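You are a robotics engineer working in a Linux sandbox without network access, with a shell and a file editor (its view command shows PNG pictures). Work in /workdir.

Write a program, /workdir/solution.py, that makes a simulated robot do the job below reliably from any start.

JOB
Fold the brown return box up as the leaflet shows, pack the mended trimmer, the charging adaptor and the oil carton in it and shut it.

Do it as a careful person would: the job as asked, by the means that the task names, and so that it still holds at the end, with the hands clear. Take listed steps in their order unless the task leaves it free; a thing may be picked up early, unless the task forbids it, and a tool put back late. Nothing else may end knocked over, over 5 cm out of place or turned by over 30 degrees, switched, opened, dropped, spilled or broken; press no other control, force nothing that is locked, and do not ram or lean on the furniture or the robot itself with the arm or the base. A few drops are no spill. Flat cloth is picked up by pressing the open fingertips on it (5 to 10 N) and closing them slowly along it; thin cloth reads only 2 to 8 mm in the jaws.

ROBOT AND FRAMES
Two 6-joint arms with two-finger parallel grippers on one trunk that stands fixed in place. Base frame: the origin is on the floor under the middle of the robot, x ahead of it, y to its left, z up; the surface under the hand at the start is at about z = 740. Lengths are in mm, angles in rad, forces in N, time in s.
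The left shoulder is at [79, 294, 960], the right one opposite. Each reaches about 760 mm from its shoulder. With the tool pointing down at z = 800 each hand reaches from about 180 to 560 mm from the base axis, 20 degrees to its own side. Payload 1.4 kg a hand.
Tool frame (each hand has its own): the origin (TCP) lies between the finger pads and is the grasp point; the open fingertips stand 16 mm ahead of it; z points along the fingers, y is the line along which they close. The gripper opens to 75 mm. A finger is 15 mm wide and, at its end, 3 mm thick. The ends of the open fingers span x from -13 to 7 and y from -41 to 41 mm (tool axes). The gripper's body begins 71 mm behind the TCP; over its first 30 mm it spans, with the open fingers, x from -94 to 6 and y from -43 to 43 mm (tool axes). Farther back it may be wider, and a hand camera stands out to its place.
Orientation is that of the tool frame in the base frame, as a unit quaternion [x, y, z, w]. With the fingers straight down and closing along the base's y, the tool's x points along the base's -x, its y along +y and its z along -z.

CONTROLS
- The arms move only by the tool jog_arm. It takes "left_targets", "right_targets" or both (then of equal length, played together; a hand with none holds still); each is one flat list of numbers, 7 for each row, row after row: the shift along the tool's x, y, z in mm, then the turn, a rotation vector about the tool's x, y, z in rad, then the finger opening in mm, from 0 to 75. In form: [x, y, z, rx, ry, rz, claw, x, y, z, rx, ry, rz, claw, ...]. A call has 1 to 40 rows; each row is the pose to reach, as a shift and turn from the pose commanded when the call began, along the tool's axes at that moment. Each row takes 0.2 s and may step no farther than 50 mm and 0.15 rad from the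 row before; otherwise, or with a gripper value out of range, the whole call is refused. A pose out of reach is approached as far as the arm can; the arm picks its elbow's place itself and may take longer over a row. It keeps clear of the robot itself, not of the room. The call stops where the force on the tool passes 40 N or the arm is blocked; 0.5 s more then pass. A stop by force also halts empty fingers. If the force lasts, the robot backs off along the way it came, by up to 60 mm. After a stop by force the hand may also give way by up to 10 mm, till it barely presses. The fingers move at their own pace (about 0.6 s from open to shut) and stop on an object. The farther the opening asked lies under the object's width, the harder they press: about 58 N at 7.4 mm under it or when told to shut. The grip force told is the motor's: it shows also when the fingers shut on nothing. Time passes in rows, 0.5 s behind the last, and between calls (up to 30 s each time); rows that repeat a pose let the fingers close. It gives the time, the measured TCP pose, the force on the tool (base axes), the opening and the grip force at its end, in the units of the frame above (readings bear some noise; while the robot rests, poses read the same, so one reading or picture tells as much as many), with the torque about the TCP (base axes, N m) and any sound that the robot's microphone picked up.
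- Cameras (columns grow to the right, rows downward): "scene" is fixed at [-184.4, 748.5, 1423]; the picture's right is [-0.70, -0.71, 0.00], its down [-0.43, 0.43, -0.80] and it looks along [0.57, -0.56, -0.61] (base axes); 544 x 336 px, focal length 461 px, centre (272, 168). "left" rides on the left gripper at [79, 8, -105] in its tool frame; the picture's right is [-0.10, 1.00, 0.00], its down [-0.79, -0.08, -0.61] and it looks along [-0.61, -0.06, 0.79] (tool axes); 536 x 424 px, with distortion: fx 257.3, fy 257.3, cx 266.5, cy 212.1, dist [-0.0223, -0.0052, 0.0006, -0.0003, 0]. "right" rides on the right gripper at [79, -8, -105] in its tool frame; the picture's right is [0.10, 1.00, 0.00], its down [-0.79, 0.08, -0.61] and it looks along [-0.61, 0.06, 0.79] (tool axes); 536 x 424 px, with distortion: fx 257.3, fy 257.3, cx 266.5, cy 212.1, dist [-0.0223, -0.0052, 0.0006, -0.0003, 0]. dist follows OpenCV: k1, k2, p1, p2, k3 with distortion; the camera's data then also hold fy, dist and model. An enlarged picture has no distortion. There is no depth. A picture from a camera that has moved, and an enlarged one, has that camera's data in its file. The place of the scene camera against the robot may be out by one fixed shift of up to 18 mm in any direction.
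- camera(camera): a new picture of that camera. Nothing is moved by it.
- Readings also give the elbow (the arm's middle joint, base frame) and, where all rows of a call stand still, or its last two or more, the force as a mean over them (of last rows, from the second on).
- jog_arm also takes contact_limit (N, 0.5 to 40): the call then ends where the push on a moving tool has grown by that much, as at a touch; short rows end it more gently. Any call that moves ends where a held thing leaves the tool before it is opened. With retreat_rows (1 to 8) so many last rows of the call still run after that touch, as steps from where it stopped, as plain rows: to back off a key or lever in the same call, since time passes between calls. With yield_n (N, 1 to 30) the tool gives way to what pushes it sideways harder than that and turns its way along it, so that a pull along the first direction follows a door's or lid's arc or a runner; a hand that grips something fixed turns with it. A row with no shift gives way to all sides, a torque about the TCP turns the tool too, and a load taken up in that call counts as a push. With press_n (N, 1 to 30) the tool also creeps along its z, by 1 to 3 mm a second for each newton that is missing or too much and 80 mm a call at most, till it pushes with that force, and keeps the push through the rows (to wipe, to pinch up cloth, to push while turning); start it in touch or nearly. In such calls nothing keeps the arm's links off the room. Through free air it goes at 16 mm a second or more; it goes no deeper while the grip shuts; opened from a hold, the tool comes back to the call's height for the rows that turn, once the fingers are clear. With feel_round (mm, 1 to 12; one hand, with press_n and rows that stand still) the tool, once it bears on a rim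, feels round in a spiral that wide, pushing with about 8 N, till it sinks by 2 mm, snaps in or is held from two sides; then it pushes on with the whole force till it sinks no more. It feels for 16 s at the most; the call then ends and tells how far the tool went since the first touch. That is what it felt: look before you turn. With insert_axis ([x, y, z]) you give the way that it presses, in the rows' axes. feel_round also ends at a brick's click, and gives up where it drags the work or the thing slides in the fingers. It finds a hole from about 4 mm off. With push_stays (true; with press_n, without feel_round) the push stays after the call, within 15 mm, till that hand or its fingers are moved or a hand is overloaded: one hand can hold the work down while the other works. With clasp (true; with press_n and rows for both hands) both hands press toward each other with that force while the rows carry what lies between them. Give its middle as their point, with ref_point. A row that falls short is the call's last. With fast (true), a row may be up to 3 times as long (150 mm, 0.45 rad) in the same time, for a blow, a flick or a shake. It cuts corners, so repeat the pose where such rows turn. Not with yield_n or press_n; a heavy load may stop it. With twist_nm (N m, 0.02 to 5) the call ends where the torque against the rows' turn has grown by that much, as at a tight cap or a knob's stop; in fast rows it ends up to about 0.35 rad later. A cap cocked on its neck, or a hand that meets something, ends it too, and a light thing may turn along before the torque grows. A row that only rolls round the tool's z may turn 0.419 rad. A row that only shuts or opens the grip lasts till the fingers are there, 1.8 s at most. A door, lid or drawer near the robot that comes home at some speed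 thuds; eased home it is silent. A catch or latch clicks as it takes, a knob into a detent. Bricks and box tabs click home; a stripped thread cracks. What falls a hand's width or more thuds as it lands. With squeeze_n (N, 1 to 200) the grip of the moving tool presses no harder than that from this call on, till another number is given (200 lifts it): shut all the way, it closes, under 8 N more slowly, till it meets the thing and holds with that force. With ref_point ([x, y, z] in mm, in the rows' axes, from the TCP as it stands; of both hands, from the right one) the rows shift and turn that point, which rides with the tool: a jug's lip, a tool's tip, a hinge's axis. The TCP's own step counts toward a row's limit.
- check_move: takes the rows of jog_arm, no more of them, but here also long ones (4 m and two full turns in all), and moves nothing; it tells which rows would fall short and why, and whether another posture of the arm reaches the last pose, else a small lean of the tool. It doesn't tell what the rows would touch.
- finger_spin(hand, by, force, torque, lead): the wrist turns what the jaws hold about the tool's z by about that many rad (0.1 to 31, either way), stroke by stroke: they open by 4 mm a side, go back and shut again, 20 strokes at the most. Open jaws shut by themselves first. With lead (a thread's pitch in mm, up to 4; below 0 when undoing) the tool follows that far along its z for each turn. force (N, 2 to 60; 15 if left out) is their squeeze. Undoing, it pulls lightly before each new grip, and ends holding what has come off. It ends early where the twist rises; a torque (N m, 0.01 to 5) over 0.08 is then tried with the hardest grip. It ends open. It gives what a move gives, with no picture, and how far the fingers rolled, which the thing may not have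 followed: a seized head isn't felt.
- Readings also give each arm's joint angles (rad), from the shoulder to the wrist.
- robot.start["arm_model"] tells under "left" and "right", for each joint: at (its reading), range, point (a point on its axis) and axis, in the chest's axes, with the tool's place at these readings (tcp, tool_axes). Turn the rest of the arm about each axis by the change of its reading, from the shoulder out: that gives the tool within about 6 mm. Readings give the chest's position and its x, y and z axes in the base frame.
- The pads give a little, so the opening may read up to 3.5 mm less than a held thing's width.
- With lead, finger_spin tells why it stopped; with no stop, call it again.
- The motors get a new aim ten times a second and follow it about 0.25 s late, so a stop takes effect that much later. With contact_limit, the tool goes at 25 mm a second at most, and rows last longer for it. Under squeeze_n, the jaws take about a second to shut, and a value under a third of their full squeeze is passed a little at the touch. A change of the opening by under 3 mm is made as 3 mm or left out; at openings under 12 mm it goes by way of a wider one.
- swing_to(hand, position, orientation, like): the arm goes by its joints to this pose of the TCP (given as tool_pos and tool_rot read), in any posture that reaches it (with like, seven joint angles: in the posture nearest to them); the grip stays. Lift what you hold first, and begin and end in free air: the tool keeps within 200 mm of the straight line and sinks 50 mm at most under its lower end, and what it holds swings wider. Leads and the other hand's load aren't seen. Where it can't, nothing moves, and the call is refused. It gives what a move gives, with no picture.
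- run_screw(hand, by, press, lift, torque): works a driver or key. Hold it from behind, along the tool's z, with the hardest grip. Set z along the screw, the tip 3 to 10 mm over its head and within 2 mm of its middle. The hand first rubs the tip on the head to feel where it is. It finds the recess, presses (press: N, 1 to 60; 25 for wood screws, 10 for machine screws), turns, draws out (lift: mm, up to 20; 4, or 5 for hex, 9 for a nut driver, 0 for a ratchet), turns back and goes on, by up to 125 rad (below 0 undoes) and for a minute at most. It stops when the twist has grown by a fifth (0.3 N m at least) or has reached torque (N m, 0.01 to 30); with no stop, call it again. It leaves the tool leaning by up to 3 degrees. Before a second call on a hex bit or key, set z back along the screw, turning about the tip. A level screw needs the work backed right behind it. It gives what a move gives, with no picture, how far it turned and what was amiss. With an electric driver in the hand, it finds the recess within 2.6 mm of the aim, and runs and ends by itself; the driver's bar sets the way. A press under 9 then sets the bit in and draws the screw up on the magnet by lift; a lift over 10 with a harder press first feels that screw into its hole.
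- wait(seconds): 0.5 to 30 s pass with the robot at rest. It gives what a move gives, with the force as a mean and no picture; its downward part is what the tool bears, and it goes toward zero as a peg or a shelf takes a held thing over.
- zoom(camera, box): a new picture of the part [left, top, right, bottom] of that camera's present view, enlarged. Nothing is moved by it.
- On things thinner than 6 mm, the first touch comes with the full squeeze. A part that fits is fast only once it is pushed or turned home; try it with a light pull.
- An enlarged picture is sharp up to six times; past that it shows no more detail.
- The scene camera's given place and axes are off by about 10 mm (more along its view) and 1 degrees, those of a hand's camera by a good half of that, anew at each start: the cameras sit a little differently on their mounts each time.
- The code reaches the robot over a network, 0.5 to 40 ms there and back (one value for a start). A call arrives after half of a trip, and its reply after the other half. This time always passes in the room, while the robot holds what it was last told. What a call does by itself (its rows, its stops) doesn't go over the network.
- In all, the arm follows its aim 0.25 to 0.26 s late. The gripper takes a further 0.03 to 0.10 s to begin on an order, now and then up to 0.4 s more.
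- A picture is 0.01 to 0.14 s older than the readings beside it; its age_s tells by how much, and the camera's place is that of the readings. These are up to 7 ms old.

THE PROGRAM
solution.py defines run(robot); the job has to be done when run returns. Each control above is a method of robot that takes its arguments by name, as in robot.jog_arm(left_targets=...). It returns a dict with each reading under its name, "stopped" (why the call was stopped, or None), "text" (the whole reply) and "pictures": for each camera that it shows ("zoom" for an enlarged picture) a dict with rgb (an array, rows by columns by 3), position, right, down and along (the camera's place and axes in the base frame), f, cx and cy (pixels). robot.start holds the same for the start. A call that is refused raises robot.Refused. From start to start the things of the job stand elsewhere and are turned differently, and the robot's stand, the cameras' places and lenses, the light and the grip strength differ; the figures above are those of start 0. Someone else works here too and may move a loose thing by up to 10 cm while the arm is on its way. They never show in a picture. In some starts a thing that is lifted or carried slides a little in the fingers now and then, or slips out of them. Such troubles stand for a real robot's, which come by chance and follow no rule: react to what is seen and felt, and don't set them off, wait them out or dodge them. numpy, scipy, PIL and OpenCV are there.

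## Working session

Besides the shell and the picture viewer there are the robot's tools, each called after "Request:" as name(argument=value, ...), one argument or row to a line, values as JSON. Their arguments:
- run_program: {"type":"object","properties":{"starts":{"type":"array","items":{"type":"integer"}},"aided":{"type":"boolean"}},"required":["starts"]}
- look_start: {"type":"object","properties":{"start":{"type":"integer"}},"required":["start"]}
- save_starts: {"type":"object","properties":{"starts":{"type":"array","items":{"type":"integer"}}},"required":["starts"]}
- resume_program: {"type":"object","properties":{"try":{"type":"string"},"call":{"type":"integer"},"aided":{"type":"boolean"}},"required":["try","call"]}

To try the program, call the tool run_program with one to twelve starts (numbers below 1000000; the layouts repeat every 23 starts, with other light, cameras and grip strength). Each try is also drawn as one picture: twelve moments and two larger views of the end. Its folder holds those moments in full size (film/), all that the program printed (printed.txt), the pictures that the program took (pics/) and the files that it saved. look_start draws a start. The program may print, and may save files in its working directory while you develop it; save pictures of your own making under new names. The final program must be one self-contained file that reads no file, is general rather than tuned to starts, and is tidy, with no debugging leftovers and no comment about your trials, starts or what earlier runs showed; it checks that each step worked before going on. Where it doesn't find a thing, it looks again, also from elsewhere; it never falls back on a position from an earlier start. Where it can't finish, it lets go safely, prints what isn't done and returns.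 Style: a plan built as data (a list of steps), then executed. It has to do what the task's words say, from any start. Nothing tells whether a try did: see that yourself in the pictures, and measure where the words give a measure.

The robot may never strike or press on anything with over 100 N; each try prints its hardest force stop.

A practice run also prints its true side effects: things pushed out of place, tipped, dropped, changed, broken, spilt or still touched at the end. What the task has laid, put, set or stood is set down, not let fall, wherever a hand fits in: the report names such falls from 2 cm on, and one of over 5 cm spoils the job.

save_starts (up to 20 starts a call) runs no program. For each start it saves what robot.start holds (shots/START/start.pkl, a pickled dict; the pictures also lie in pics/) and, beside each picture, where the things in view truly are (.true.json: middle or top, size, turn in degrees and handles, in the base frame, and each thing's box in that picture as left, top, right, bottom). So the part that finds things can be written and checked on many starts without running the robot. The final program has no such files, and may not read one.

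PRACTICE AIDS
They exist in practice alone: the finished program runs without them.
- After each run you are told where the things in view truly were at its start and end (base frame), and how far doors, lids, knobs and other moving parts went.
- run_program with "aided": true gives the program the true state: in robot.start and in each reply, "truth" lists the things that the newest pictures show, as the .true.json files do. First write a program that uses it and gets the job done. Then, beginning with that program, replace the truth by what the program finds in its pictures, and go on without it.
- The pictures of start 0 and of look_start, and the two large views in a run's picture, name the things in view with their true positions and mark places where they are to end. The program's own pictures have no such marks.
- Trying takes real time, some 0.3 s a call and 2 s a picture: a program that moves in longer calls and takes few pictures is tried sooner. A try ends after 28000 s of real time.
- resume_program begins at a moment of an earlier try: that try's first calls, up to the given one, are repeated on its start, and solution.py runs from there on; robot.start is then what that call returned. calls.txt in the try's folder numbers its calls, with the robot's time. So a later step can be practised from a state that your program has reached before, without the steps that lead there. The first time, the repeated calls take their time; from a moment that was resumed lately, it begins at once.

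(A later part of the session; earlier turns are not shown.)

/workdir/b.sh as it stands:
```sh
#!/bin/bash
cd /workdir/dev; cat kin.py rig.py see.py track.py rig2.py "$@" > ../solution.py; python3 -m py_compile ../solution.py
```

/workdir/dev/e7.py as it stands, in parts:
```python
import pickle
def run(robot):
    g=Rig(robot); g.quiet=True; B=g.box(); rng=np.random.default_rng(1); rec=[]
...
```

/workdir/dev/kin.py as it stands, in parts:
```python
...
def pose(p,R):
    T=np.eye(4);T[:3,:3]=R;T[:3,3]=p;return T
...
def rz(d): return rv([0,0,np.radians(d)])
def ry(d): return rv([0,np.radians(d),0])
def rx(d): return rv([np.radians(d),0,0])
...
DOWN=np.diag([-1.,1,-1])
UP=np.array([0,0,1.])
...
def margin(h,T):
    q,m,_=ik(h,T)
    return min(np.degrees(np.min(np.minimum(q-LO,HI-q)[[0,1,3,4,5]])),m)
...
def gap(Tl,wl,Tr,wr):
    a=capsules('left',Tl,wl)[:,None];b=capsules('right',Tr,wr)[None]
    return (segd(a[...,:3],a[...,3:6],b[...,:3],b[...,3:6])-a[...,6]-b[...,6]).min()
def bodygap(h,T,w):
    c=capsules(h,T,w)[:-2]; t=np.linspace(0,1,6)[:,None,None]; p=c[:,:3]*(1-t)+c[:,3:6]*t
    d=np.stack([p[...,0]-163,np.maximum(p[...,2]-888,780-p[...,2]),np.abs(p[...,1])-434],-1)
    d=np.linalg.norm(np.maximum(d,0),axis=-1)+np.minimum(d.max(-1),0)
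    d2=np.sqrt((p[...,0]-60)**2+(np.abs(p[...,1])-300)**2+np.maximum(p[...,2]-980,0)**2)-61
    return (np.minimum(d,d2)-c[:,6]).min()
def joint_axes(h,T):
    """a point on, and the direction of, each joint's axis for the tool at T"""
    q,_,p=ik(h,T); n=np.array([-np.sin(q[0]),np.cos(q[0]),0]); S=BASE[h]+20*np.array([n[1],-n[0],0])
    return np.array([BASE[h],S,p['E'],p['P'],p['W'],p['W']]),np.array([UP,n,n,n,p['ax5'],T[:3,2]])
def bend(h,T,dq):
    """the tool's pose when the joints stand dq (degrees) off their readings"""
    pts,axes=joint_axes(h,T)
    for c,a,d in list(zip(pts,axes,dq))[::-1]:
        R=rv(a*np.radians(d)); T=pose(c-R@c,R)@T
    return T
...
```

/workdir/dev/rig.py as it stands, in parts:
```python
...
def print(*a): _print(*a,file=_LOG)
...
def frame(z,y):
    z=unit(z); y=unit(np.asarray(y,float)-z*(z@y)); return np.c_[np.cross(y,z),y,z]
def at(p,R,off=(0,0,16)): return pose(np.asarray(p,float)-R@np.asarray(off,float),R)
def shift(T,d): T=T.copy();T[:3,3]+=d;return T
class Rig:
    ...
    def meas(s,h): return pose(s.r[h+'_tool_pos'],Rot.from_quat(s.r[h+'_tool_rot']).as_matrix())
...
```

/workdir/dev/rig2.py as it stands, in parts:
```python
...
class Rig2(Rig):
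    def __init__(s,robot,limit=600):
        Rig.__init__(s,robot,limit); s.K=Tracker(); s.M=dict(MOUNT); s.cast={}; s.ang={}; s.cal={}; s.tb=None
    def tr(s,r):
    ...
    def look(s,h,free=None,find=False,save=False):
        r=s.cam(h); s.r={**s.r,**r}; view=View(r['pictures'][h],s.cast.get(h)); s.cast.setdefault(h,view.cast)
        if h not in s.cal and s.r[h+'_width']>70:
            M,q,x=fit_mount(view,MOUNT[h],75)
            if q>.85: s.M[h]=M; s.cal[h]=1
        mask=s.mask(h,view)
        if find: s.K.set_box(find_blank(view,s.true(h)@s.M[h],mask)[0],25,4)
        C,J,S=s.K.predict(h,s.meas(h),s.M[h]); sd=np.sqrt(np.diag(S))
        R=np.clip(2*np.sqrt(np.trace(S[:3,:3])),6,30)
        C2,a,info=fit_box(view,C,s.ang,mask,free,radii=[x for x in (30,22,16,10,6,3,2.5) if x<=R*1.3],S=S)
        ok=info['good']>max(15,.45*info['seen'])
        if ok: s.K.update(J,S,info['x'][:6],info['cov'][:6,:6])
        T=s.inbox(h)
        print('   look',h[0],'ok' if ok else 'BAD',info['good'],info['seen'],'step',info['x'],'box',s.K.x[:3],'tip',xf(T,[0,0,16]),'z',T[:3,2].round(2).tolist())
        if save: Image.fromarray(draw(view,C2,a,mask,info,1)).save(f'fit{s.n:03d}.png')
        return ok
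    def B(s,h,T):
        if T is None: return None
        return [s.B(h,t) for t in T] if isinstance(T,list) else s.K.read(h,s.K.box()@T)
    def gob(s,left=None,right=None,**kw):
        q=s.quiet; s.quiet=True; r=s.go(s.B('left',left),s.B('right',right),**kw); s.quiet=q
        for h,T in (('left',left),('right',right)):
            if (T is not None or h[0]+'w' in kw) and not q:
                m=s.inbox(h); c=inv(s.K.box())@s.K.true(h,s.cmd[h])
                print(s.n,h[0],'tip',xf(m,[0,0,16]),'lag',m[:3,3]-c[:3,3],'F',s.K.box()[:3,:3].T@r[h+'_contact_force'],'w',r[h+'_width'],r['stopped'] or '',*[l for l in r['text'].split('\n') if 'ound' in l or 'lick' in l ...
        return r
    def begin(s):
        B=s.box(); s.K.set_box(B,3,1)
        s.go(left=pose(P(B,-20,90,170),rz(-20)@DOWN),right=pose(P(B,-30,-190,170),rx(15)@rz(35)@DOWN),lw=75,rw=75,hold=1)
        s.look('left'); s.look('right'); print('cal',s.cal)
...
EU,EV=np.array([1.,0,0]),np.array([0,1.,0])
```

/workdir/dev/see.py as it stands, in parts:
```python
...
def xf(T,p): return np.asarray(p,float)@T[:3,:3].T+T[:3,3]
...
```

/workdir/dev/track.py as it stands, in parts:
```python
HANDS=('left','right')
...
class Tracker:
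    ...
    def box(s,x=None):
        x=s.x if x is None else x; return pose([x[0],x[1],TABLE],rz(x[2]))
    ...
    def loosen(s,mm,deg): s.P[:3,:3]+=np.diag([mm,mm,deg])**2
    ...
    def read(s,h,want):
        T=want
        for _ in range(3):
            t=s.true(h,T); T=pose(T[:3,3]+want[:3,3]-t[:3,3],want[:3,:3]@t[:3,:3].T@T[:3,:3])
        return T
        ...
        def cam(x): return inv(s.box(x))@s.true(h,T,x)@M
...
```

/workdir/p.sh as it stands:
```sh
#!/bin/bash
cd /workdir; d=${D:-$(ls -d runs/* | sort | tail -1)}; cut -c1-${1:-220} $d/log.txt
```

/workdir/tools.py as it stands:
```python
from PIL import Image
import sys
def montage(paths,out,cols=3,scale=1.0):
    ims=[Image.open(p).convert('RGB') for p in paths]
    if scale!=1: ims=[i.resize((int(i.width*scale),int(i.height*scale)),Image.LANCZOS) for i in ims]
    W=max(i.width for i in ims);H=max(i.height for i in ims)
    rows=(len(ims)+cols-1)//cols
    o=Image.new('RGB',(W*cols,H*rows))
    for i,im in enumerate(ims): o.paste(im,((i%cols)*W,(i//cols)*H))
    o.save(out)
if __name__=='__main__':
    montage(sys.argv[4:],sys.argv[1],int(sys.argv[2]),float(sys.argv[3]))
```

```bash
cd /workdir; ./p.sh
```

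```text
1 t0.0   box ([388.0, 132.0, 741.0], 8.0, 0) 
2 l cmd [355.7 218.3 910. ] err [ 1.2 -0.   2.7] [ 0.1 -0.1  0.3] F [-0.5 -0.2  0.8] w 74.9 
2 r cmd [384.7 -60.3 910. ] err [-1.6 -2.1  0.6] [-0.3  0.  -0.6] F [-1.7 -0.9 -0.2] w 74.9 
3 t1.7   box ([388.0, 132.0, 741.0], 8.0, 0) 
   look l ok 206 239 step [ 4.6  0.  -3.   0.2 -0.6 -1.1] box [388.2 131.2   8. ] tip [-19.   93.4 158.8] z [-0.01, -0.01, -1.0]
4 t1.7   box ([388.0, 132.0, 741.0], 8.0, 0) 
   look r ok 276 349 step [-5.1 -1.2 -2.9 -0.8  2.2 -1.2] box [388.3 131.4   7.8] tip [ -32.1 -188.1  157.6] z [0.04, 0.27, -0.96]
cal {'left': 1, 'right': 1}
['stopped', 'text', 'taken', 'truth', 'pictures']
47.14386512875393 23.25175973828709
5 l tip [40.6 19.9 33.1] lag [ 0.6 -0.1  3.2] F [-1.2  0.7 -0.9] w 0.0 
5 r tip [-128.6  -22.8   57.3] lag [-0.5 -0.   1.5] F [-0.4 -1.5  0.5] w 74.9 
6 t4.3   box ([388.0, 132.0, 741.0], 8.0, 0) 
   look l ok 142 159 step [-1.6 -1.1  0.6  0.2  0.4  0.2] box [388.4 131.5   7.9] tip [39.9 18.9 31.7] z [0.17, -0.46, -0.87]
7 t4.3   box ([388.0, 132.0, 741.0], 8.0, 0) 
   look r ok 170 190 step [-4.3 -2.7 -1.4  0.9  0.7  0.1] box [388.2 131.5   7.9] tip [-125.2  -26.3   54.2] z [0.16, 0.4, -0.9]
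8 l tip [47.  10.9  2.8] lag [ 7.1 -7.7 42. ] F [-5.3  8.1 22.3] w 0.0 
9 t6.8   box ([396.0, 124.0, 741.0], 9.0, 0) 
   look r ok 145 150 step [ 7.7  5.4  7.7  0.  -0.2 -0. ] box [396.5 124.    8. ] tip [-132.7  -17.2   53.9] z [0.16, 0.4, -0.9]
10 r tip [-128.6  -21.     3.5] lag [-0.6  1.8  2.6] F [0.1 1.4 0.8] w 74.9 
11 t8.8   box ([396.0, 124.0, 741.0], 9.0, 0) 
   look r ok 156 173 step [ 1.2  0.2 -1.8  0.2  0.  -0.1] box [396.8 124.3   8.1] tip [-130.   -22.7    3.9] z [0.18, 0.41, -0.89]
12 r tip [-123.3  -24.1    4.5] lag [-21.3  -1.1   1.8] F [-7.7 -2.3  5.3] w 74.9 
13 t10.8   box ([397.0, 124.0, 741.0], 9.0, 0) 
   look r ok 159 167 step [ 1.   0.5 -0.  -0.1  0.2 -0.2] box [398.4 123.7   7.9] tip [-124.8  -23.6    5.1] z [0.12, 0.41, -0.91]
14 r tip [-124.6  -23.8    6.8] lag [-23.5  -0.8  -6.9] F [-5.4 -0.6 -1.2] w 74.9 
15 t12.1   box ([397.0, 124.0, 741.0], 9.0, 0) 
   look r ok 148 166 step [ 0.4 -0.6 -0.  -0.  -0.  -0.1] box [398.6 124.    7.9] tip [-124.8  -24.1    6.2] z [0.11, 0.4, -0.91]
16 r tip [-124.7  -25.2    8.6] lag [-25.   -2.2 -13. ] F [-4.2  0.1 -3.3] w 74.9 
17 t13.4   box ([397.0, 124.0, 741.0], 9.0, 0) 
   look r ok 150 166 step [ 0.2  0.1  0.4  0.1  0.  -0.1] box [398.8 123.7   7.8] tip [-124.9  -24.9    8.3] z [0.1, 0.4, -0.91]
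18 r tip [-114.4  -26.5   11.8] lag [-17.7  -3.5 -11.8] F [-3.2  0.3 -1.8] w 74.9 
19 t14.5   box ([398.0, 123.0, 741.0], 9.0, 0) 
   look r ok 151 163 step [ 0.5  0.3  0.3 -0.  -0.1 -0. ] box [399.3 123.4   7.9] tip [-114.8  -26.    12. ] z [0.11, 0.4, -0.91]
20 r tip [-97.  -23.8  26.8] lag [-6.6 -1.  -4.5] F [-1.6 -0.2 -0.6] w 74.9 
21 t16.1   box ([398.0, 123.0, 741.0], 9.0, 0) 
   look r ok 142 160 step [-1.4  0.1  0.9  0.1  0.1  0.2] box [398.2 122.6   7.9] tip [-95.8 -23.   26.6] z [0.14, 0.41, -0.9]
22 r tip [-86.5 -22.8  33.1] lag [-3.7 -0.  -3.9] F [ 0.1  2.3 -0.4] w 74.9 
23 t17.5   box ([398.0, 123.0, 741.0], 9.0, 0) 
   look r ok 147 165 step [-0.1 -0.1  0.2 -0.  -0.   0.1] box [398.1 122.5   8. ] tip [-86.4 -22.6  33.1] z [0.16, 0.41, -0.9]
24 r tip [-76.6 -22.2  39.7] lag [-2.6  0.5 -1. ] F [-2.8 -1.8  0.7] w 74.9 
25 t19.0   box ([398.0, 123.0, 741.0], 9.0, 0) 
   look r ok 160 176 step [-0.   0.2 -0.2  0.   0.  -0.2] box [398.2 122.5   7.9] tip [-76.6 -22.3  40. ] z [0.17, 0.42, -0.89]
26 r tip [-66.2 -22.5  43. ] lag [-1.7  0.2  1.1] F [-1.4 -0.5  1.7] w 74.9 
27 t20.5   box ([398.0, 123.0, 741.0], 9.0, 0) 
   look r ok 168 184 step [-0.6  0.2  0.2 -0.1  0.1 -0.1] box [398.1 122.    7.7] tip [-66.  -22.1  43.3] z [0.18, 0.42, -0.89]
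28 r tip [-114.2  -23.    44.3] lag [-1.  -0.2 -1.6] F [ 3.3  2.1 -2. ] w 74.9 
29 t21.7   box ([398.0, 123.0, 741.0], 9.0, 0) 
30 t21.7   box ([399.0, 123.0, 741.0], 9.0, 0) 
31 t21.7   box ([399.0, 122.0, 741.0], 9.0, 0) 
```

```bash
cd /workdir; cat >> dev/kin.py <<'E'
STIFFNESS=np.array([80.,80,80,10,10,10])
def loaded(h,T,F,point=(0,0,16)):
    """the command at which the soft arm stands at T and pushes with F"""
    pts,axes=joint_axes(h,T); p=T[:3,:3]@point+T[:3,3]
    return bend(h,T,np.degrees((np.cross(p-pts,F)*axes).sum(1)/1000/STIFFNESS))
E
python3 - <<'E'
s=open('dev/rig2.py').read()
s=s.replace("""        return [s.B(h,t) for t in T] if isinstance(T,list) else s.K.read(h,s.K.box()@T)""","""        if isinstance(T,list): return [s.B(h,t) for t in T]
        if isinstance(T,tuple): return loaded(h,s.B(h,T[0]),s.K.box()[:3,:3]@T[1],*T[2:])
        return s.K.read(h,s.K.box()@T)""")
s=s.replace("""                print(s.n,h[0],'tip',xf(m,[0,0,16]),""","""                s.rec.append((h,s.cmd[h],s.meas(h),r[h+'_contact_force'],r[h+'_torque'])); pickle.dump(s.rec,open('rec.pkl','wb'))
                print(s.n,h[0],'tip',xf(m,s.tip[h]),""")
s=s.replace("s.tb=None","s.tb=None; s.rec=[]; s.tip={h:[0,0,16] for h in HANDS}").replace("'tip',xf(T,[0,0,16])","'tip',xf(T,s.tip[h])")
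s="import pickle\n"+s
s=s.replace("s.r={**s.r,**r}; ","")
open('dev/rig2.py','w').write(s)
E
cat > dev/e8.py <<'E'
def run(robot):
    g=Rig2(robot); g.begin(); tip=g.tip['right']=(0,37.5,16)
    def T(u,z,deg,v=-20):
        a=np.radians(deg)
        return at([u,v,z],rx(15)@frame(-UP*np.cos(a)+EU*np.sin(a),-EU),tip)
    L=at([40,20,0],rx(-25)@rz(-20)@ry(-10)@DOWN)
    print(gap(g.B('left',L),0,g.B('right',T(-110,50,10)),75),bodygap('right',g.B('right',T(-165,0,10)),75))
    g.gob(left=shift(L,[0,0,30]),lw=0,right=T(-162,50,10),hold=1)
    g.look('left');g.look('right',save=True)
    g.gob(left=[shift(L,[0,0,2]),(shift(L,[0,0,2]),[0,0,-20])],step=10,hold=1); g.K.loosen(5,1)
    g.look('right')
    g.gob(right=[T(-162,1,10),(T(-162,1,10),[0,0,-2],tip)],step=10,hold=1); g.look('right')
    g.gob(right=(T(-153,1,10),[6,0,-1.5],tip),step=5,hold=1); g.K.loosen(2,1); g.look('right')
    for th in (5,10,20,30,45,60,75,90):
        t=np.radians(th); N=6 if th<31 else 2
        g.gob(right=(T(-101.5-51.5*np.cos(t),1+51.5*np.sin(t)*(1 if th<50 else .8),10),[N*np.cos(t),0,-N*np.sin(t)+1.5],tip),step=3); g.K.loosen(2,1)
        g.look('right',save=True)
    g.gob(right=T(-150,40,10)); g.cam('right'); robot.wait(seconds=5); g.cam('right'); robot.wait(seconds=20); g.cam('right')
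E
./b.sh e8.py
```

```text
(no output)
```

Request:
run_program(
  starts=[9],
  aided=true,
)

```text
start 9: the program ran to its end; ended at 52 s after 35 calls; force stops 0; side effects: return box is still touched; picture: runs/016_start9/film.png
truly, at the start (base frame, mm): brown return box middle [387.0, 118.0, 741.0], turned -7.0 degrees; mended trimmer middle [516.0, -151.0, 752.0], turned -147.0 degrees; brown return box inside top [387.0, 120.0, 743.0], turned -7.0 degrees; charging adaptor middle [517.0, -331.0, 752.0], turned -91.0 degrees; oil carton middle [275.0, -158.0, 752.0], turned -47.0 degrees; brown return box left side middle [261.0, 133.0, 741.0], turned to 0.0 degrees (shut 90.0, open 0.0); brown return box left front ear middle [248.0, 22.0, 741.0], turned to -0.0 degrees (shut 90.0, open 0.0); brown return box front wall middle [374.0, 7.0, 741.0], turned to -0.0 degrees (shut 90.0, open 0.0); brown return box left back ear middle [274.0, 244.0, 741.0], turned to 0.0 degrees (shut 90.0, open 0.0); brown return box wall top middle [371.0, -22.0, 741.0], turned to -0.0 degrees (shut 90.0, open 0.0); brown return box inner wall middle [367.0, -50.0, 741.0], turned to -0.0 degrees (shut 90.0, open 0.0); brown return box back wall middle [400.0, 230.0, 741.0], turned to -0.0 degrees (shut 90.0, open 0.0); brown return box right side middle [513.0, 104.0, 741.0], turned to 0.0 degrees (shut 90.0, open 0.0); brown return box right front ear middle [500.0, -8.0, 741.0], turned to -0.0 degrees (shut 90.0, open 0.0); brown return box left lid wing middle [297.0, 353.0, 741.0], turned to 0.0 degrees (shut 90.0, open 0.0); brown return box lid middle [413.0, 336.0, 741.0], turned to 0.0 degrees (shut 90.0, open 0.0)
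truly, at the end (base frame, mm): brown return box middle [388.0, 118.0, 741.0], turned -6.0 degrees; mended trimmer middle [516.0, -151.0, 752.0], turned -147.0 degrees; brown return box inside top [388.0, 120.0, 743.0], turned -6.0 degrees; charging adaptor middle [517.0, -331.0, 752.0], turned -91.0 degrees; oil carton middle [275.0, -158.0, 752.0], turned -47.0 degrees; brown return box left side middle [261.0, 132.0, 742.0], turned to 0.0 degrees (shut 90.0, open 0.0); brown return box back wall middle [400.0, 229.0, 741.0], turned to 0.1 degrees (shut 90.0, open 0.0); brown return box right side middle [514.0, 104.0, 742.0], turned to 0.1 degrees (shut 90.0, open 0.0); brown return box left front ear middle [249.0, 20.0, 742.0], turned to -0.0 degrees (shut 90.0, open 0.0); brown return box right back ear middle [527.0, 215.0, 742.0], turned to 0.1 degrees (shut 90.0, open 0.0); brown return box left back ear middle [274.0, 243.0, 742.0], turned to 0.1 degrees (shut 90.0, open 0.0); brown return box front wall middle [375.0, 6.0, 742.0], turned to -0.0 degrees (shut 90.0, open 0.0); brown return box right front ear middle [501.0, -8.0, 742.0], turned to -0.0 degrees (shut 90.0, open 0.0); brown return box wall top middle [372.0, -22.0, 742.0], turned to -0.0 degrees (shut 90.0, open 0.0); brown return box inner wall middle [369.0, -51.0, 742.0], turned to -0.0 degrees (shut 90.0, open 0.0); brown return box lid middle [412.0, 336.0, 742.0], turned to -0.1 degrees (shut 90.0, open 0.0)
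truly, parts that move: brown return box left side turns from 90 (shut) to 0 (open) degrees: 0 at the start, 0 to 8.3 on the way, 0 at the end; brown return box left front ear turns from 90 (shut) to 0 (open) degrees: -0 at the start, -0 to -0 on the way, -0 at the end; brown return box front wall turns from 90 (shut) to 0 (open) degrees: -0 at the start, -0 to -0 on the way, -0 at the end; brown return box left back ear turns from 90 (shut) to 0 (open) degrees: 0 at the start, 0 to 0.1 on the way, 0.1 at the end; brown return box wall top turns from 90 (shut) to 0 (open) degrees: -0 at the start, -0 to -0 on the way, -0 at the end; brown return box inner wall turns from 90 (shut) to 0 (open) degrees: -0 at the start, -0 to -0 on the way, -0 at the end; brown return box back wall turns from 90 (shut) to 0 (open) degrees: -0 at the start, -0 to 0.1 on the way, 0.1 at the end; brown return box right side turns from 90 (shut) to 0 (open) degrees: 0 at the start, 0 to 0.1 on the way, 0.1 at the end
```

```bash
cd /workdir; ./p.sh
```

```text
1 t0.0   box ([387.0, 118.0, 741.0], -7.0, 0) 
2 l cmd [378.1 209.8 910. ] err [-2.   0.5 -0.8] [-0.1  0.1 -0. ] F [-5.3  0.  -0.8] w 75.0 
2 r cmd [334.1 -66.9 910. ] err [-0.6 -4.1  1.5] [ 0.  -0.2 -0.1] F [2.5 1.  0.8] w 75.0 
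3 t3.0   box ([387.0, 118.0, 741.0], -7.0, 0) 
   look l ok 176 201 step [-16.8  -9.9  -0.7  -4.7   3.5  -3.2] box [387.3 120.4  -7.5] tip [-23.3  81.1 153.8] z [0.08, -0.01, -1.0]
4 t3.0   box ([387.0, 118.0, 741.0], -7.0, 0) 
   look r ok 299 363 step [11.5 -2.  -0.4 -2.  -1.8  0.4] box [387.6 119.7  -7.2] tip [ -32.1 -187.2  159.9] z [0.01, 0.27, -0.96]
cal {'left': 1, 'right': 1}
42.18635460783633 19.105172794250905
5 l tip [38.  21.  31.5] lag [-1.9  0.8  1.6] F [-1.6 -0.3  0.6] w 0.0 
5 r tip [-162.8  -20.1   53.3] lag [-0.8 -0.2  3.2] F [ 2.   1.5 -0.1] w 75.0 
6 t5.4   box ([387.0, 118.0, 741.0], -7.0, 0) 
   look l ok 121 155 step [-0.1 -1.1 -2.7  0.2  0.  -0. ] box [387.9 119.5  -7.2] tip [35.2 22.8 31.7] z [0.15, -0.46, -0.87]
7 t5.4   box ([387.0, 118.0, 741.0], -7.0, 0) 
   look r ok 178 186 step [-2.5 -1.6 -2.4  0.7  0.5  0.2] box [388.  119.7  -7.2] tip [-161.1  -24.3   52.6] z [0.17, 0.25, -0.95]
8 l tip [40.2 23.3  4.8] lag [ 35.5 -24.6  56. ] F [-1.6  0.1 22. ] w 0.0 
9 t8.4   box ([387.0, 118.0, 741.0], -7.0, 0) 
   look r ok 160 181 step [ 0.5  0.1 -0.2 -0.1 -0.  -0.1] box [388.4 119.5  -7.2] tip [-161.4  -24.4   52.6] z [0.16, 0.25, -0.95]
10 r tip [-162.2  -18.2    7.6] lag [ 1.1  6.9 12.5] F [0.7 0.2 5.9] w 74.8 
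11 t10.5   box ([387.0, 118.0, 741.0], -7.0, 0) 
   look r ok 118 129 step [-0.4 -0.2 -0.5  0.2 -0.1 -0.1] box [388.4 119.6  -7.1] tip [-161.5  -18.9    7.4] z [0.17, 0.25, -0.95]
12 r tip [-147.8  -20.4    7.3] lag [-30.2   1.2   2. ] F [-5.6  1.1  2.5] w 75.0 
13 t13.3   box ([387.0, 118.0, 741.0], -7.0, 0) 
   look r ok 110 122 step [ 3.2  1.2 -0.   0.   0.4 -0.1] box [392.3 118.1  -7.5] tip [-152.3  -20.1    7.3] z [0.2, 0.25, -0.95]
14 r tip [-151.8  -19.7    8.4] lag [-35.7  -4.2  -9.9] F [-7.2 -2.3 -1.1] w 75.0 
15 t14.9   box ([387.0, 118.0, 741.0], -7.0, 0) near=0.7
   look r ok 106 121 step [-0.  -0.2 -0.1  0.1  0.2 -0. ] box [392.6 118.1  -7.6] tip [-152.1  -20.2    8.1] z [0.18, 0.25, -0.95]
16 r tip [-152.   -20.3    8.4] lag [-35.6  -3.1 -12.6] F [-4.7  0.9 -1.2] w 75.0 
17 t16.0   box ([387.0, 118.0, 741.0], -7.0, 0) near=0.8
   look r ok 107 121 step [ 0.4 -0.1  0.1  0.  -0.1  0. ] box [392.7 118.3  -7.5] tip [-152.1  -20.2    8.2] z [0.18, 0.25, -0.95]
18 r tip [-151.9  -20.5   11.6] lag [-35.5  -0.9 -14.5] F [-5.2  1.9 -1.8] w 75.0 
19 t17.2   box ([387.0, 118.0, 741.0], -7.0, 0) near=4.6
   look r ok 118 123 step [-0.2  0.1  0.3  0.   0.1 -0. ] box [392.7 117.9  -7.6] tip [-151.9  -20.2   11.5] z [0.17, 0.25, -0.95]
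20 r tip [-151.4  -20.2   15.2] lag [-35.2   1.8 -15.5] F [-3.5  2.8 -4.9] w 75.0 
21 t18.3   box ([387.0, 118.0, 741.0], -7.0, 0) near=8.3
   look r ok 120 126 step [ 0.3  0.1  0.   0.1 -0.   0.1] box [392.8 118.1  -7.5] tip [-151.6  -20.3   15. ] z [0.16, 0.25, -0.95]
22 r tip [-129.5  -20.4   35. ] lag [-0.9 -1.7 -4.1] F [-0.  -1.4 -1.7] w 75.0 
23 t20.2   box ([388.0, 118.0, 741.0], -6.0, 0) 
   look r ok 172 184 step [-1.5 -0.3  0.9 -0.2 -0.4  0. ] box [390.4 118.1  -7.3] tip [-126.9  -19.2   35. ] z [0.21, 0.26, -0.94]
24 r tip [-122.3  -20.2   36.6] lag [-1.6 -0.6 -0. ] F [-1.1 -0.8  0. ] w 75.0 
25 t21.6   box ([388.0, 118.0, 741.0], -6.0, 0) 
   look r ok 174 186 step [ 0.1  0.3  0.3 -0.1 -0.   0.1] box [390.5 117.6  -7.2] tip [-122.5  -19.6   36.9] z [0.2, 0.26, -0.94]
26 r tip [-112.2  -20.3   42.2] lag [-0.6  0.2  2.5] F [-0.4 -0.6  0. ] w 75.0 
27 t23.1   box ([388.0, 118.0, 741.0], -6.0, 0) 
   look r ok 177 192 step [-0.2 -0.3 -0.1 -0.1 -0.   0. ] box [390.3 117.7  -7.3] tip [-112.   -20.3   42.3] z [0.19, 0.26, -0.95]
28 r tip [-101.8  -20.7   42.9] lag [0.1 0.5 2.4] F [-2.7 -4.5  0. ] w 75.0 
29 t24.7   box ([388.0, 118.0, 741.0], -6.0, 0) 
   look r ok 185 194 step [ 0.  -0.1 -0.1 -0.1 -0.1 -0.1] box [390.2 117.7  -7.3] tip [-101.7  -20.6   43. ] z [0.18, 0.26, -0.95]
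30 r tip [-150.   -21.4   38.1] lag [ 0.2 -1.  -2.2] F [ 1.4  2.6 -0.4] w 75.0 
31 t25.9   box ([388.0, 118.0, 741.0], -6.0, 0) 
32 t25.9   box ([388.0, 118.0, 741.0], -6.0, 0) 
33 t25.9   box ([388.0, 118.0, 741.0], -6.0, 0) 
```

```bash
cd /workdir; d=runs/016_start9; ls $d $d/pics | tr '\n' ' '; python3 tools.py tmp/m.png 2 1.3 $d/pics/012_right.png $d/pics/014_right.png $d/fit017.png $d/fit021.png
```

```text
runs/016_start9: calls.txt film film.png fit007.png fit015.png fit017.png fit019.png fit021.png fit023.png fit025.png fit027.png fit029.png log.txt pics printed.txt rec.pkl solution.py  runs/016_start9/pics: 000_left.json 000_left.png 000_right.json 000_right.png 000_scene.json 000_scene.png 001_scene.json 001_scene.png 003_left.json 003_left.png 004_right.json 004_right.png 007_left.json 007_left.png 008_right.json 008_right.png 010_right.json 010_right.png 013_right.json 013_right.png 015_right.json 015_right.png 017_right.json 017_right.png 020_right.json 020_right.png 022_right.json 022_right.png 024_right.json 024_right.png 026_right.json 026_right.png 029_right.json 029_right.png 031_right.json 031_right.png 033_right.json 033_right.png 035_right.json 035_right.png 038_right.json 038_right.png 041_right.json 041_right.png Traceback (most recent call last):
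  File "/workdir/tools.py", line 12, in <module>
    montage(sys.argv[4:],sys.argv[1],int(sys.argv[2]),float(sys.argv[3]))
    ~~~~~~~^^^^^^^^^^^^^^^^^^^^^^^^^^^^^^^^^^^^^^^^^^^^^^^^^^^^^^^^^^^^^^
  File "/workdir/tools.py", line 4, in montage
    ims=[Image.open(p).convert('RGB') for p in paths]
         ~~~~~~~~~~^^^
    fp = builtins.open(filename, "rb")
FileNotFoundError: [Errno 2] No such file or directory: 'runs/016_start9/pics/012_right.png'
```

View /workdir/tmp/m.png

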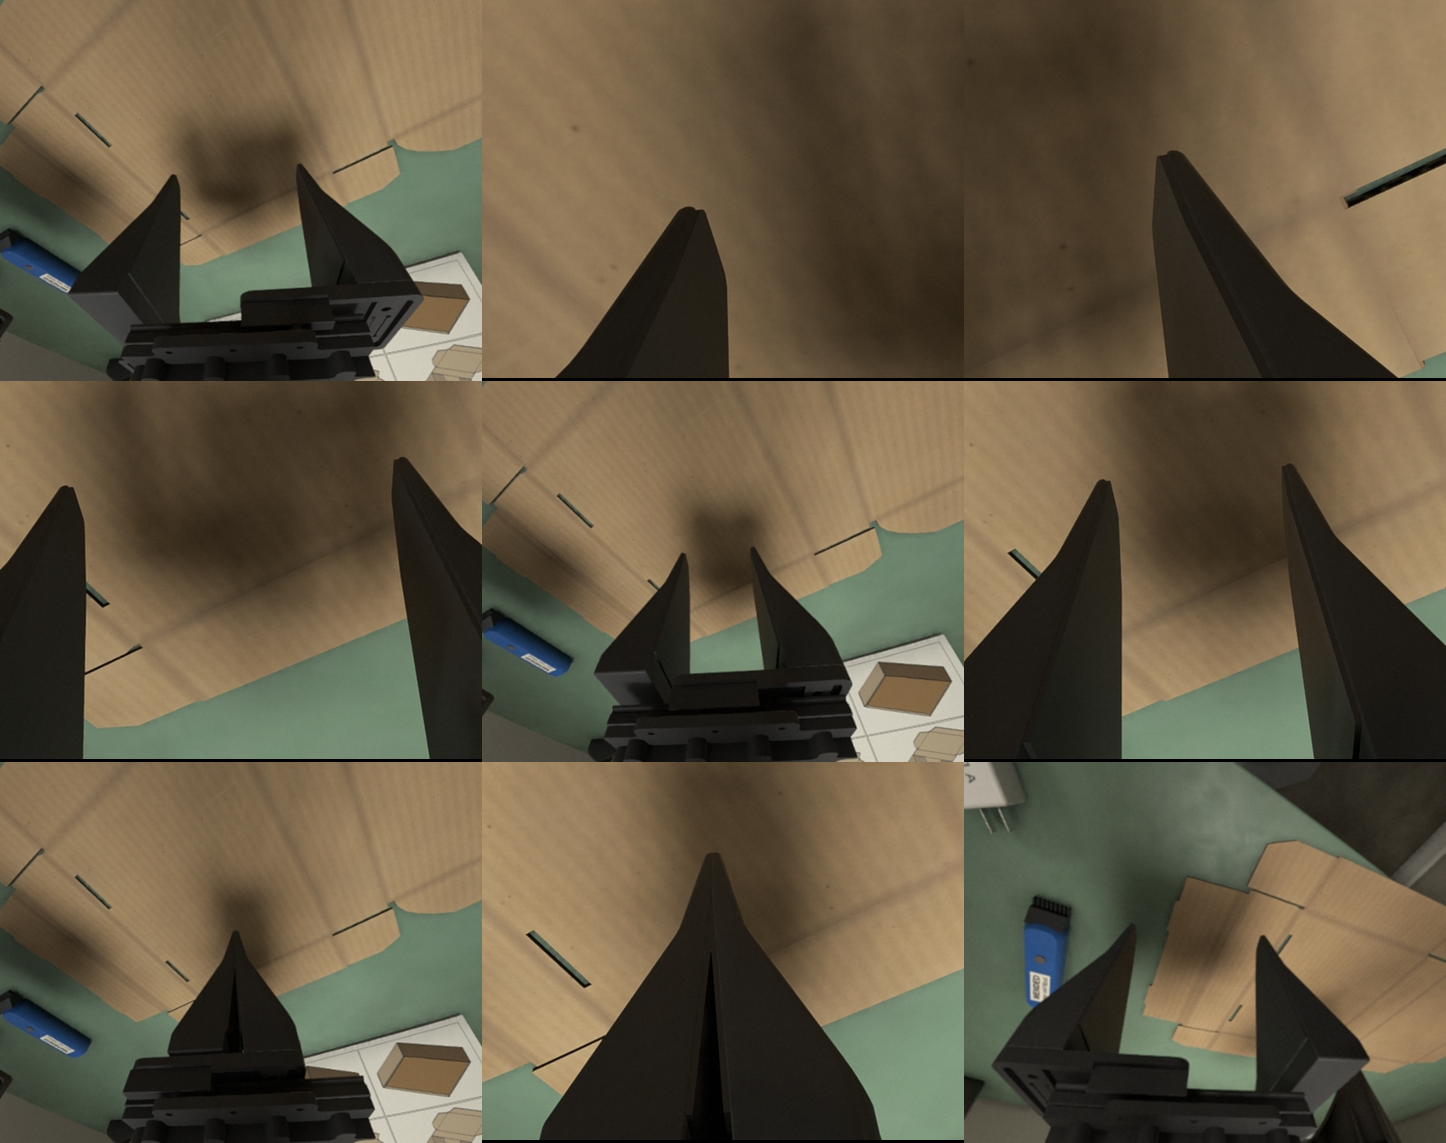

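```bash
cd /workdir; d=runs/016_start9; python3 tools.py tmp/m.png 2 1.2 $d/pics/013_right.png $d/pics/015_right.png $d/fit017.png $d/fit021.png
```

```text
(no output)
```

View /workdir/tmp/m.png

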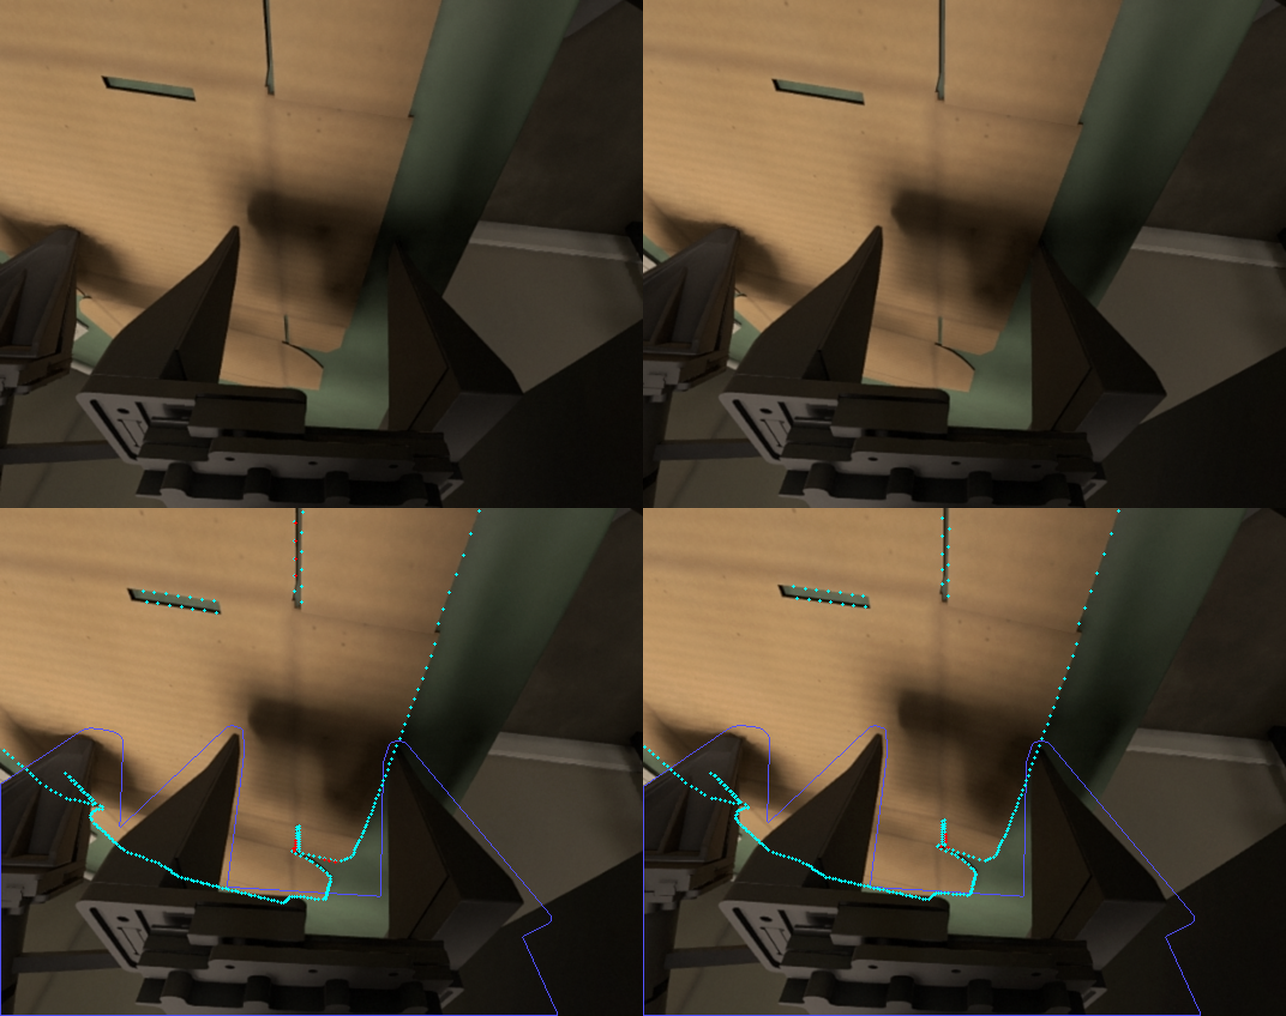

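```bash
cd /workdir; cat > dev/e8.py <<'E'
def run(robot):
    g=Rig2(robot); g.begin(); tip=g.tip['right']=(0,37.5,16)
    def T(u,z,deg,v=-20):
        a=np.radians(deg)
        return at([u,v,z],rx(15)@frame(-UP*np.cos(a)+EU*np.sin(a),-EU),tip)
    L=at([10,20,0],rx(-25)@rz(-20)@ry(-10)@DOWN)
    g.gob(left=shift(L,[0,0,30]),lw=0,right=T(-162,50,20),hold=1)
    g.look('left');g.look('right')
    g.gob(left=[shift(L,[0,0,4]),(shift(L,[0,0,4]),[0,0,-28])],step=10,hold=1)
    for deg,N in ((10,12),(30,8),(30,12)):
        print('======',deg,N)
        g.gob(right=[T(-150,60,deg),T(-165,40,deg),T(-162,15,deg)],hold=1); g.K.loosen(3,1); g.look('right')
        g.gob(right=[T(-162,4,deg),(T(-162,4,deg),[0,0,-2],tip)],step=10,hold=1); g.look('right')
        g.gob(right=(T(-153,4,deg),[N,0,-1.5],tip),step=5,hold=2); g.cam('right')
        for th,f in ((3,1.5),(6,3),(12,4),(20,4),(30,4),(45,4),(60,4)):
            t=np.radians(th); n=N if th<31 else 5
            g.gob(right=(T(-101.5-51.5*np.cos(t),4+51.5*np.sin(t),deg),[n*np.cos(t)+f*np.sin(t),0,-n*np.sin(t)+f*np.cos(t)],tip),step=3,hold=2)
            g.cam('right')
            if th>6 and g.ang['near']<.5: break
        if g.ang['near']>20: break
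    g.gob(right=T(-160,40,10)); g.cam('right'); robot.wait(seconds=5); g.cam('right'); robot.wait(seconds=20); g.cam('right')
E
./b.sh e8.py
```

```text
(no output)
```

Request:
run_program(
  starts=[1],
  aided=true,
)

```text
start 1: the program crashed; ended at 16 s after 13 calls; force stops 0; side effects: return box is still touched; return box left side is still touched; picture: runs/017_start1/film.png
truly, at the start (base frame, mm): brown return box middle [450.0, 99.0, 741.0], turned 2.0 degrees; mended trimmer middle [507.0, -148.0, 752.0], turned 16.0 degrees; brown return box inside top [450.0, 100.0, 743.0], turned 2.0 degrees; charging adaptor middle [376.0, -335.0, 752.0], turned 177.0 degrees; oil carton middle [569.0, -307.0, 752.0], turned -99.0 degrees; brown return box left front ear middle [327.0, -18.0, 741.0], turned to -0.0 degrees (shut 90.0, open 0.0); brown return box left side middle [323.0, 94.0, 741.0], turned to 0.0 degrees (shut 90.0, open 0.0); brown return box left back ear middle [320.0, 206.0, 741.0], turned to 0.0 degrees (shut 90.0, open 0.0); brown return box front wall middle [454.0, -14.0, 741.0], turned to -0.0 degrees (shut 90.0, open 0.0); brown return box wall top middle [455.0, -43.0, 741.0], turned to -0.0 degrees (shut 90.0, open 0.0); brown return box inner wall middle [456.0, -71.0, 741.0], turned to -0.0 degrees (shut 90.0, open 0.0); brown return box back wall middle [447.0, 211.0, 741.0], turned to -0.0 degrees (shut 90.0, open 0.0); brown return box left lid wing middle [326.0, 317.0, 741.0], turned to 0.0 degrees (shut 90.0, open 0.0); brown return box right front ear middle [581.0, -9.0, 741.0], turned to -0.0 degrees (shut 90.0, open 0.0); brown return box right side middle [578.0, 103.0, 741.0], turned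 to 0.0 degrees (shut 90.0, open 0.0); brown return box lid middle [443.0, 318.0, 741.0], turned to 0.0 degrees (shut 90.0, open 0.0)
truly, at the end (base frame, mm): brown return box middle [450.0, 99.0, 741.0], turned 2.0 degrees; mended trimmer middle [507.0, -148.0, 752.0], turned 16.0 degrees; brown return box inside top [450.0, 100.0, 743.0], turned 2.0 degrees; charging adaptor middle [376.0, -335.0, 752.0], turned 177.0 degrees; oil carton middle [569.0, -307.0, 752.0], turned -99.0 degrees; brown return box left side middle [323.0, 94.0, 741.0], turned to 0.0 degrees (shut 90.0, open 0.0); brown return box back wall middle [446.0, 211.0, 741.0], turned to 0.1 degrees (shut 90.0, open 0.0); brown return box left front ear middle [327.0, -18.0, 742.0], turned to -0.0 degrees (shut 90.0, open 0.0); brown return box right side middle [578.0, 103.0, 741.0], turned to 0.0 degrees (shut 90.0, open 0.0); brown return box front wall middle [454.0, -14.0, 741.0], turned to -0.0 degrees (shut 90.0, open 0.0); brown return box left back ear middle [320.0, 206.0, 741.0], turned to 0.1 degrees (shut 90.0, open 0.0); brown return box right back ear middle [573.0, 215.0, 742.0], turned to 0.1 degrees (shut 90.0, open 0.0); brown return box wall top middle [455.0, -42.0, 742.0], turned to -0.0 degrees (shut 90.0, open 0.0); brown return box right front ear middle [581.0, -9.0, 742.0], turned to -0.0 degrees (shut 90.0, open 0.0); brown return box inner wall middle [456.0, -71.0, 742.0], turned to -0.0 degrees (shut 90.0, open 0.0); brown return box lid middle [443.0, 318.0, 742.0], turned to -0.0 degrees (shut 90.0, open 0.0)
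truly, parts that move: brown return box left front ear turns from 90 (shut) to 0 (open) degrees: -0 at the start, -0 to -0 on the way, -0 at the end; brown return box left side turns from 90 (shut) to 0 (open) degrees: 0 at the start, 0 to 0 on the way, 0 at the end; brown return box left back ear turns from 90 (shut) to 0 (open) degrees: 0 at the start, 0 to 0.1 on the way, 0.1 at the end; brown return box front wall turns from 90 (shut) to 0 (open) degrees: -0 at the start, -0 to -0 on the way, -0 at the end; brown return box wall top turns from 90 (shut) to 0 (open) degrees: -0 at the start, -0 to -0 on the way, -0 at the end; brown return box inner wall turns from 90 (shut) to 0 (open) degrees: -0 at the start, -0 to -0 on the way, -0 at the end; brown return box back wall turns from 90 (shut) to 0 (open) degrees: -0 at the start, -0 to 0.1 on the way, 0.1 at the end; brown return box left lid wing turns from 90 (shut) to 0 (open) degrees: 0 at the start, 0 to 0 on the way, 0 at the end
Traceback (most recent call last):
  File "solution.py", line 500, in run
    g.gob(right=(T(-153,4,deg),[N,0,-1.5],tip),step=5,hold=2); g.cam('right')
    ~~~~~^^^^^^^^^^^^^^^^^^^^^^^^^^^^^^^^^^^^^^^^^^^^^^^^^^^^
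  File "solution.py", line 464, in gob
    q=s.quiet; s.quiet=True; r=s.go(s.B('left',left),s.B('right',right),**kw); s.quiet=q
                               ~~~~^^^^^^^^^^^^^^^^^^^^^^^^^^^^^^^^^^^^^^^^^^
  File "solution.py", line 142, in go
    if bad and any('reach' in l for l in bad): raise RuntimeError(str(bad))
                                               ^^^^^^^^^^^^^^^^^^^^^^^^^^^^
RuntimeError: ['right hand out of reach, approached as far as the arm can: row 19 (row 19: the arm would meet the other arm; short by 5.0 mm and 0.017 rad)']
```

```bash
cd /workdir; ./p.sh
```

```text
1 t0.0   box ([450.0, 99.0, 741.0], 2.0, 0) 
2 l cmd [426.9 188.2 910. ] err [ 0.4 -0.9  1.9] [ 0.2 -0.3  0.5] F [-3.   0.7  0.1] w 75.0 
2 r cmd [426.6 -91.9 910. ] err [ 2.5 -0.9  0.3] [-0.3 -0.5 -0.2] F [-3.3 -1.3 -0.2] w 75.0 
3 t2.0   box ([450.0, 99.0, 741.0], 2.0, 0) 
   look l ok 217 244 step [ 6.1  2.6 -2.7  1.1 -0.6  1.3] box [449.9  97.9   2.2] tip [-19.1  94.4 158.2] z [-0.01, 0.02, -1.0]
4 t2.0   box ([450.0, 99.0, 741.0], 2.0, 0) 
   look r ok 281 347 step [-8.6  5.5 -7.5  2.8  0.7  3.7] box [449.8  99.6   2.1] tip [ -28.9 -195.6  157.4] z [-0.05, 0.26, -0.96]
cal {'left': 1, 'right': 1}
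5 l tip [10.3 18.7 32.6] lag [ 0.3 -1.4  2.6] F [ 0.3 -0.3  0.1] w 0.0 
5 r tip [-163.6  -19.2   52.5] lag [-1.5  0.5  2.4] F [ 0.3 -0.9  0.5] w 75.0 
6 t4.6   box ([450.0, 99.0, 741.0], 2.0, 0) 
   look l ok 153 181 step [-1.6 -0.8  0.8  0.6  0.2  0.3] box [449.8  99.7   2.3] tip [ 9.1 17.2 30.8] z [0.16, -0.46, -0.87]
7 t4.6   box ([450.0, 99.0, 741.0], 2.0, 0) 
   look r ok 171 201 step [-3.1 -4.5  0.3  0.5  1.1 -0.1] box [449.7  99.8   2.3] tip [-161.   -22.4   48.4] z [0.33, 0.23, -0.91]
8 l tip [ 3.1 24.2 -1.6] lag [ 73.1 -56.6  70.1] F [ 0.6 -2.3 25.9] w 0.0 
====== 10 12
9 r tip [-161.2  -20.4   16.5] lag [ 0.7 -0.6  1.6] F [ 0.6 -0.5  0.3] w 75.0 
10 t10.3   box ([450.0, 99.0, 741.0], 2.0, 0) 
   look r ok 144 170 step [-0.3 -0.4 -1.7  0.2 -0.1 -0. ] box [449.2 101.4   2.3] tip [-160.8  -22.1   17.2] z [0.18, 0.26, -0.95]
11 r tip [-162.2  -21.3    5.2] lag [3.2 4.4 7.8] F [-0.3 -1.6  3.9] w 74.8 
12 t11.7   box ([450.0, 99.0, 741.0], 2.0, 0) 
   look r ok 126 158 step [-0.8 -0.6 -0.2 -0.1 -0.2 -0.1] box [449.1 101.6   2.3] tip [-160.9  -21.6    5.2] z [0.18, 0.26, -0.95]
```

```bash
cd /workdir; cat > t6.py <<'E'
from dv import *
exec(open('dev/rig.py').read().split('class Rig')[0].split('np.set_print')[1].split('\n',1)[1])
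EU=np.array([1.,0,0]); B=pose([450,99,740],rz(2)); tip=(0,37.5,16)
def T(u,z,deg,v,t):
    a=np.radians(deg); return B@at([u,v,z],rx(t)@frame(-UP*np.cos(a)+EU*np.sin(a),-EU),tip)
res=[]
for u in (20,50):
 for a in (0,-10,-20,-30):
  for b in (-10,0,10):
   for c in (-90,-60,-20,20):
    for t in (15,30):
     L=B@at([u,0,3],rx(a)@ry(b)@rz(c)@DOWN); Lc=loaded('left',L,[0,0,-25])
     R=T(-153,3,10,-10,t); Rc=loaded('right',R,[12,0,0],tip); R2=T(-115,45,10,-10,t)
     res.append((min(gap(L,0,R,75),gap(Lc,0,Rc,75),gap(Lc,0,R2,75),gap(L,0,R2,75)),u,a,b,c,t,min(margin('left',L),margin('left',Lc)),margin('right',Rc)))
res.sort(reverse=True)
for u in (20,50):
  for r in [r for r in res if r[6]>2 and r[1]==u][:6]: print(np.array(r))
E
timeout 200 python3 t6.py
```

```text
[ 44.55  20.   -30.    10.   -20.    30.    31.07  79.29]
[ 39.28  20.   -20.    10.   -20.    30.    24.97  79.29]
[ 34.39  20.   -30.     0.   -20.    30.    52.47  79.29]
[ 29.26  20.   -20.    10.   -60.    30.    28.44  79.29]
[ 26.45  20.   -30.    10.   -60.    30.    34.81  79.29]
[ 23.89  20.   -20.     0.   -20.    30.    45.82  79.29]
[ 61.33  50.   -30.    10.   -20.    30.     8.6   79.29]
[ 56.69  50.   -30.     0.   -20.    30.    45.3   79.29]
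[ 48.69  50.   -20.     0.   -20.    30.    38.38  79.29]
[ 43.77  50.   -30.    10.   -60.    30.    22.9   79.29]
[ 35.61  50.   -20.    10.   -60.    30.    10.01  79.29]
[ 29.83  50.   -30.     0.   -60.    30.    47.    79.29]
```

```bash
cd /workdir; sed -i 's/L=at(\[10,20,0\],rx(-25)@rz(-20)@ry(-10)@DOWN)/L=at([30,0,0],rx(-30)@rz(-20)@DOWN)/; s/rx(15)@frame/rx(28)@frame/; s/v=-20):/v=-10):/; s/\[0,0,-28\]/[0,0,-25]/; s/shift(L,\[0,0,4\])/shift(L,[0,0,6])/g' dev/e8.py; sed -i 's/,4,deg/,6,deg/g; s/,4+51.5/,6+51.5/' dev/e8.py; ./b.sh e8.py
```

```text
(no output)
```

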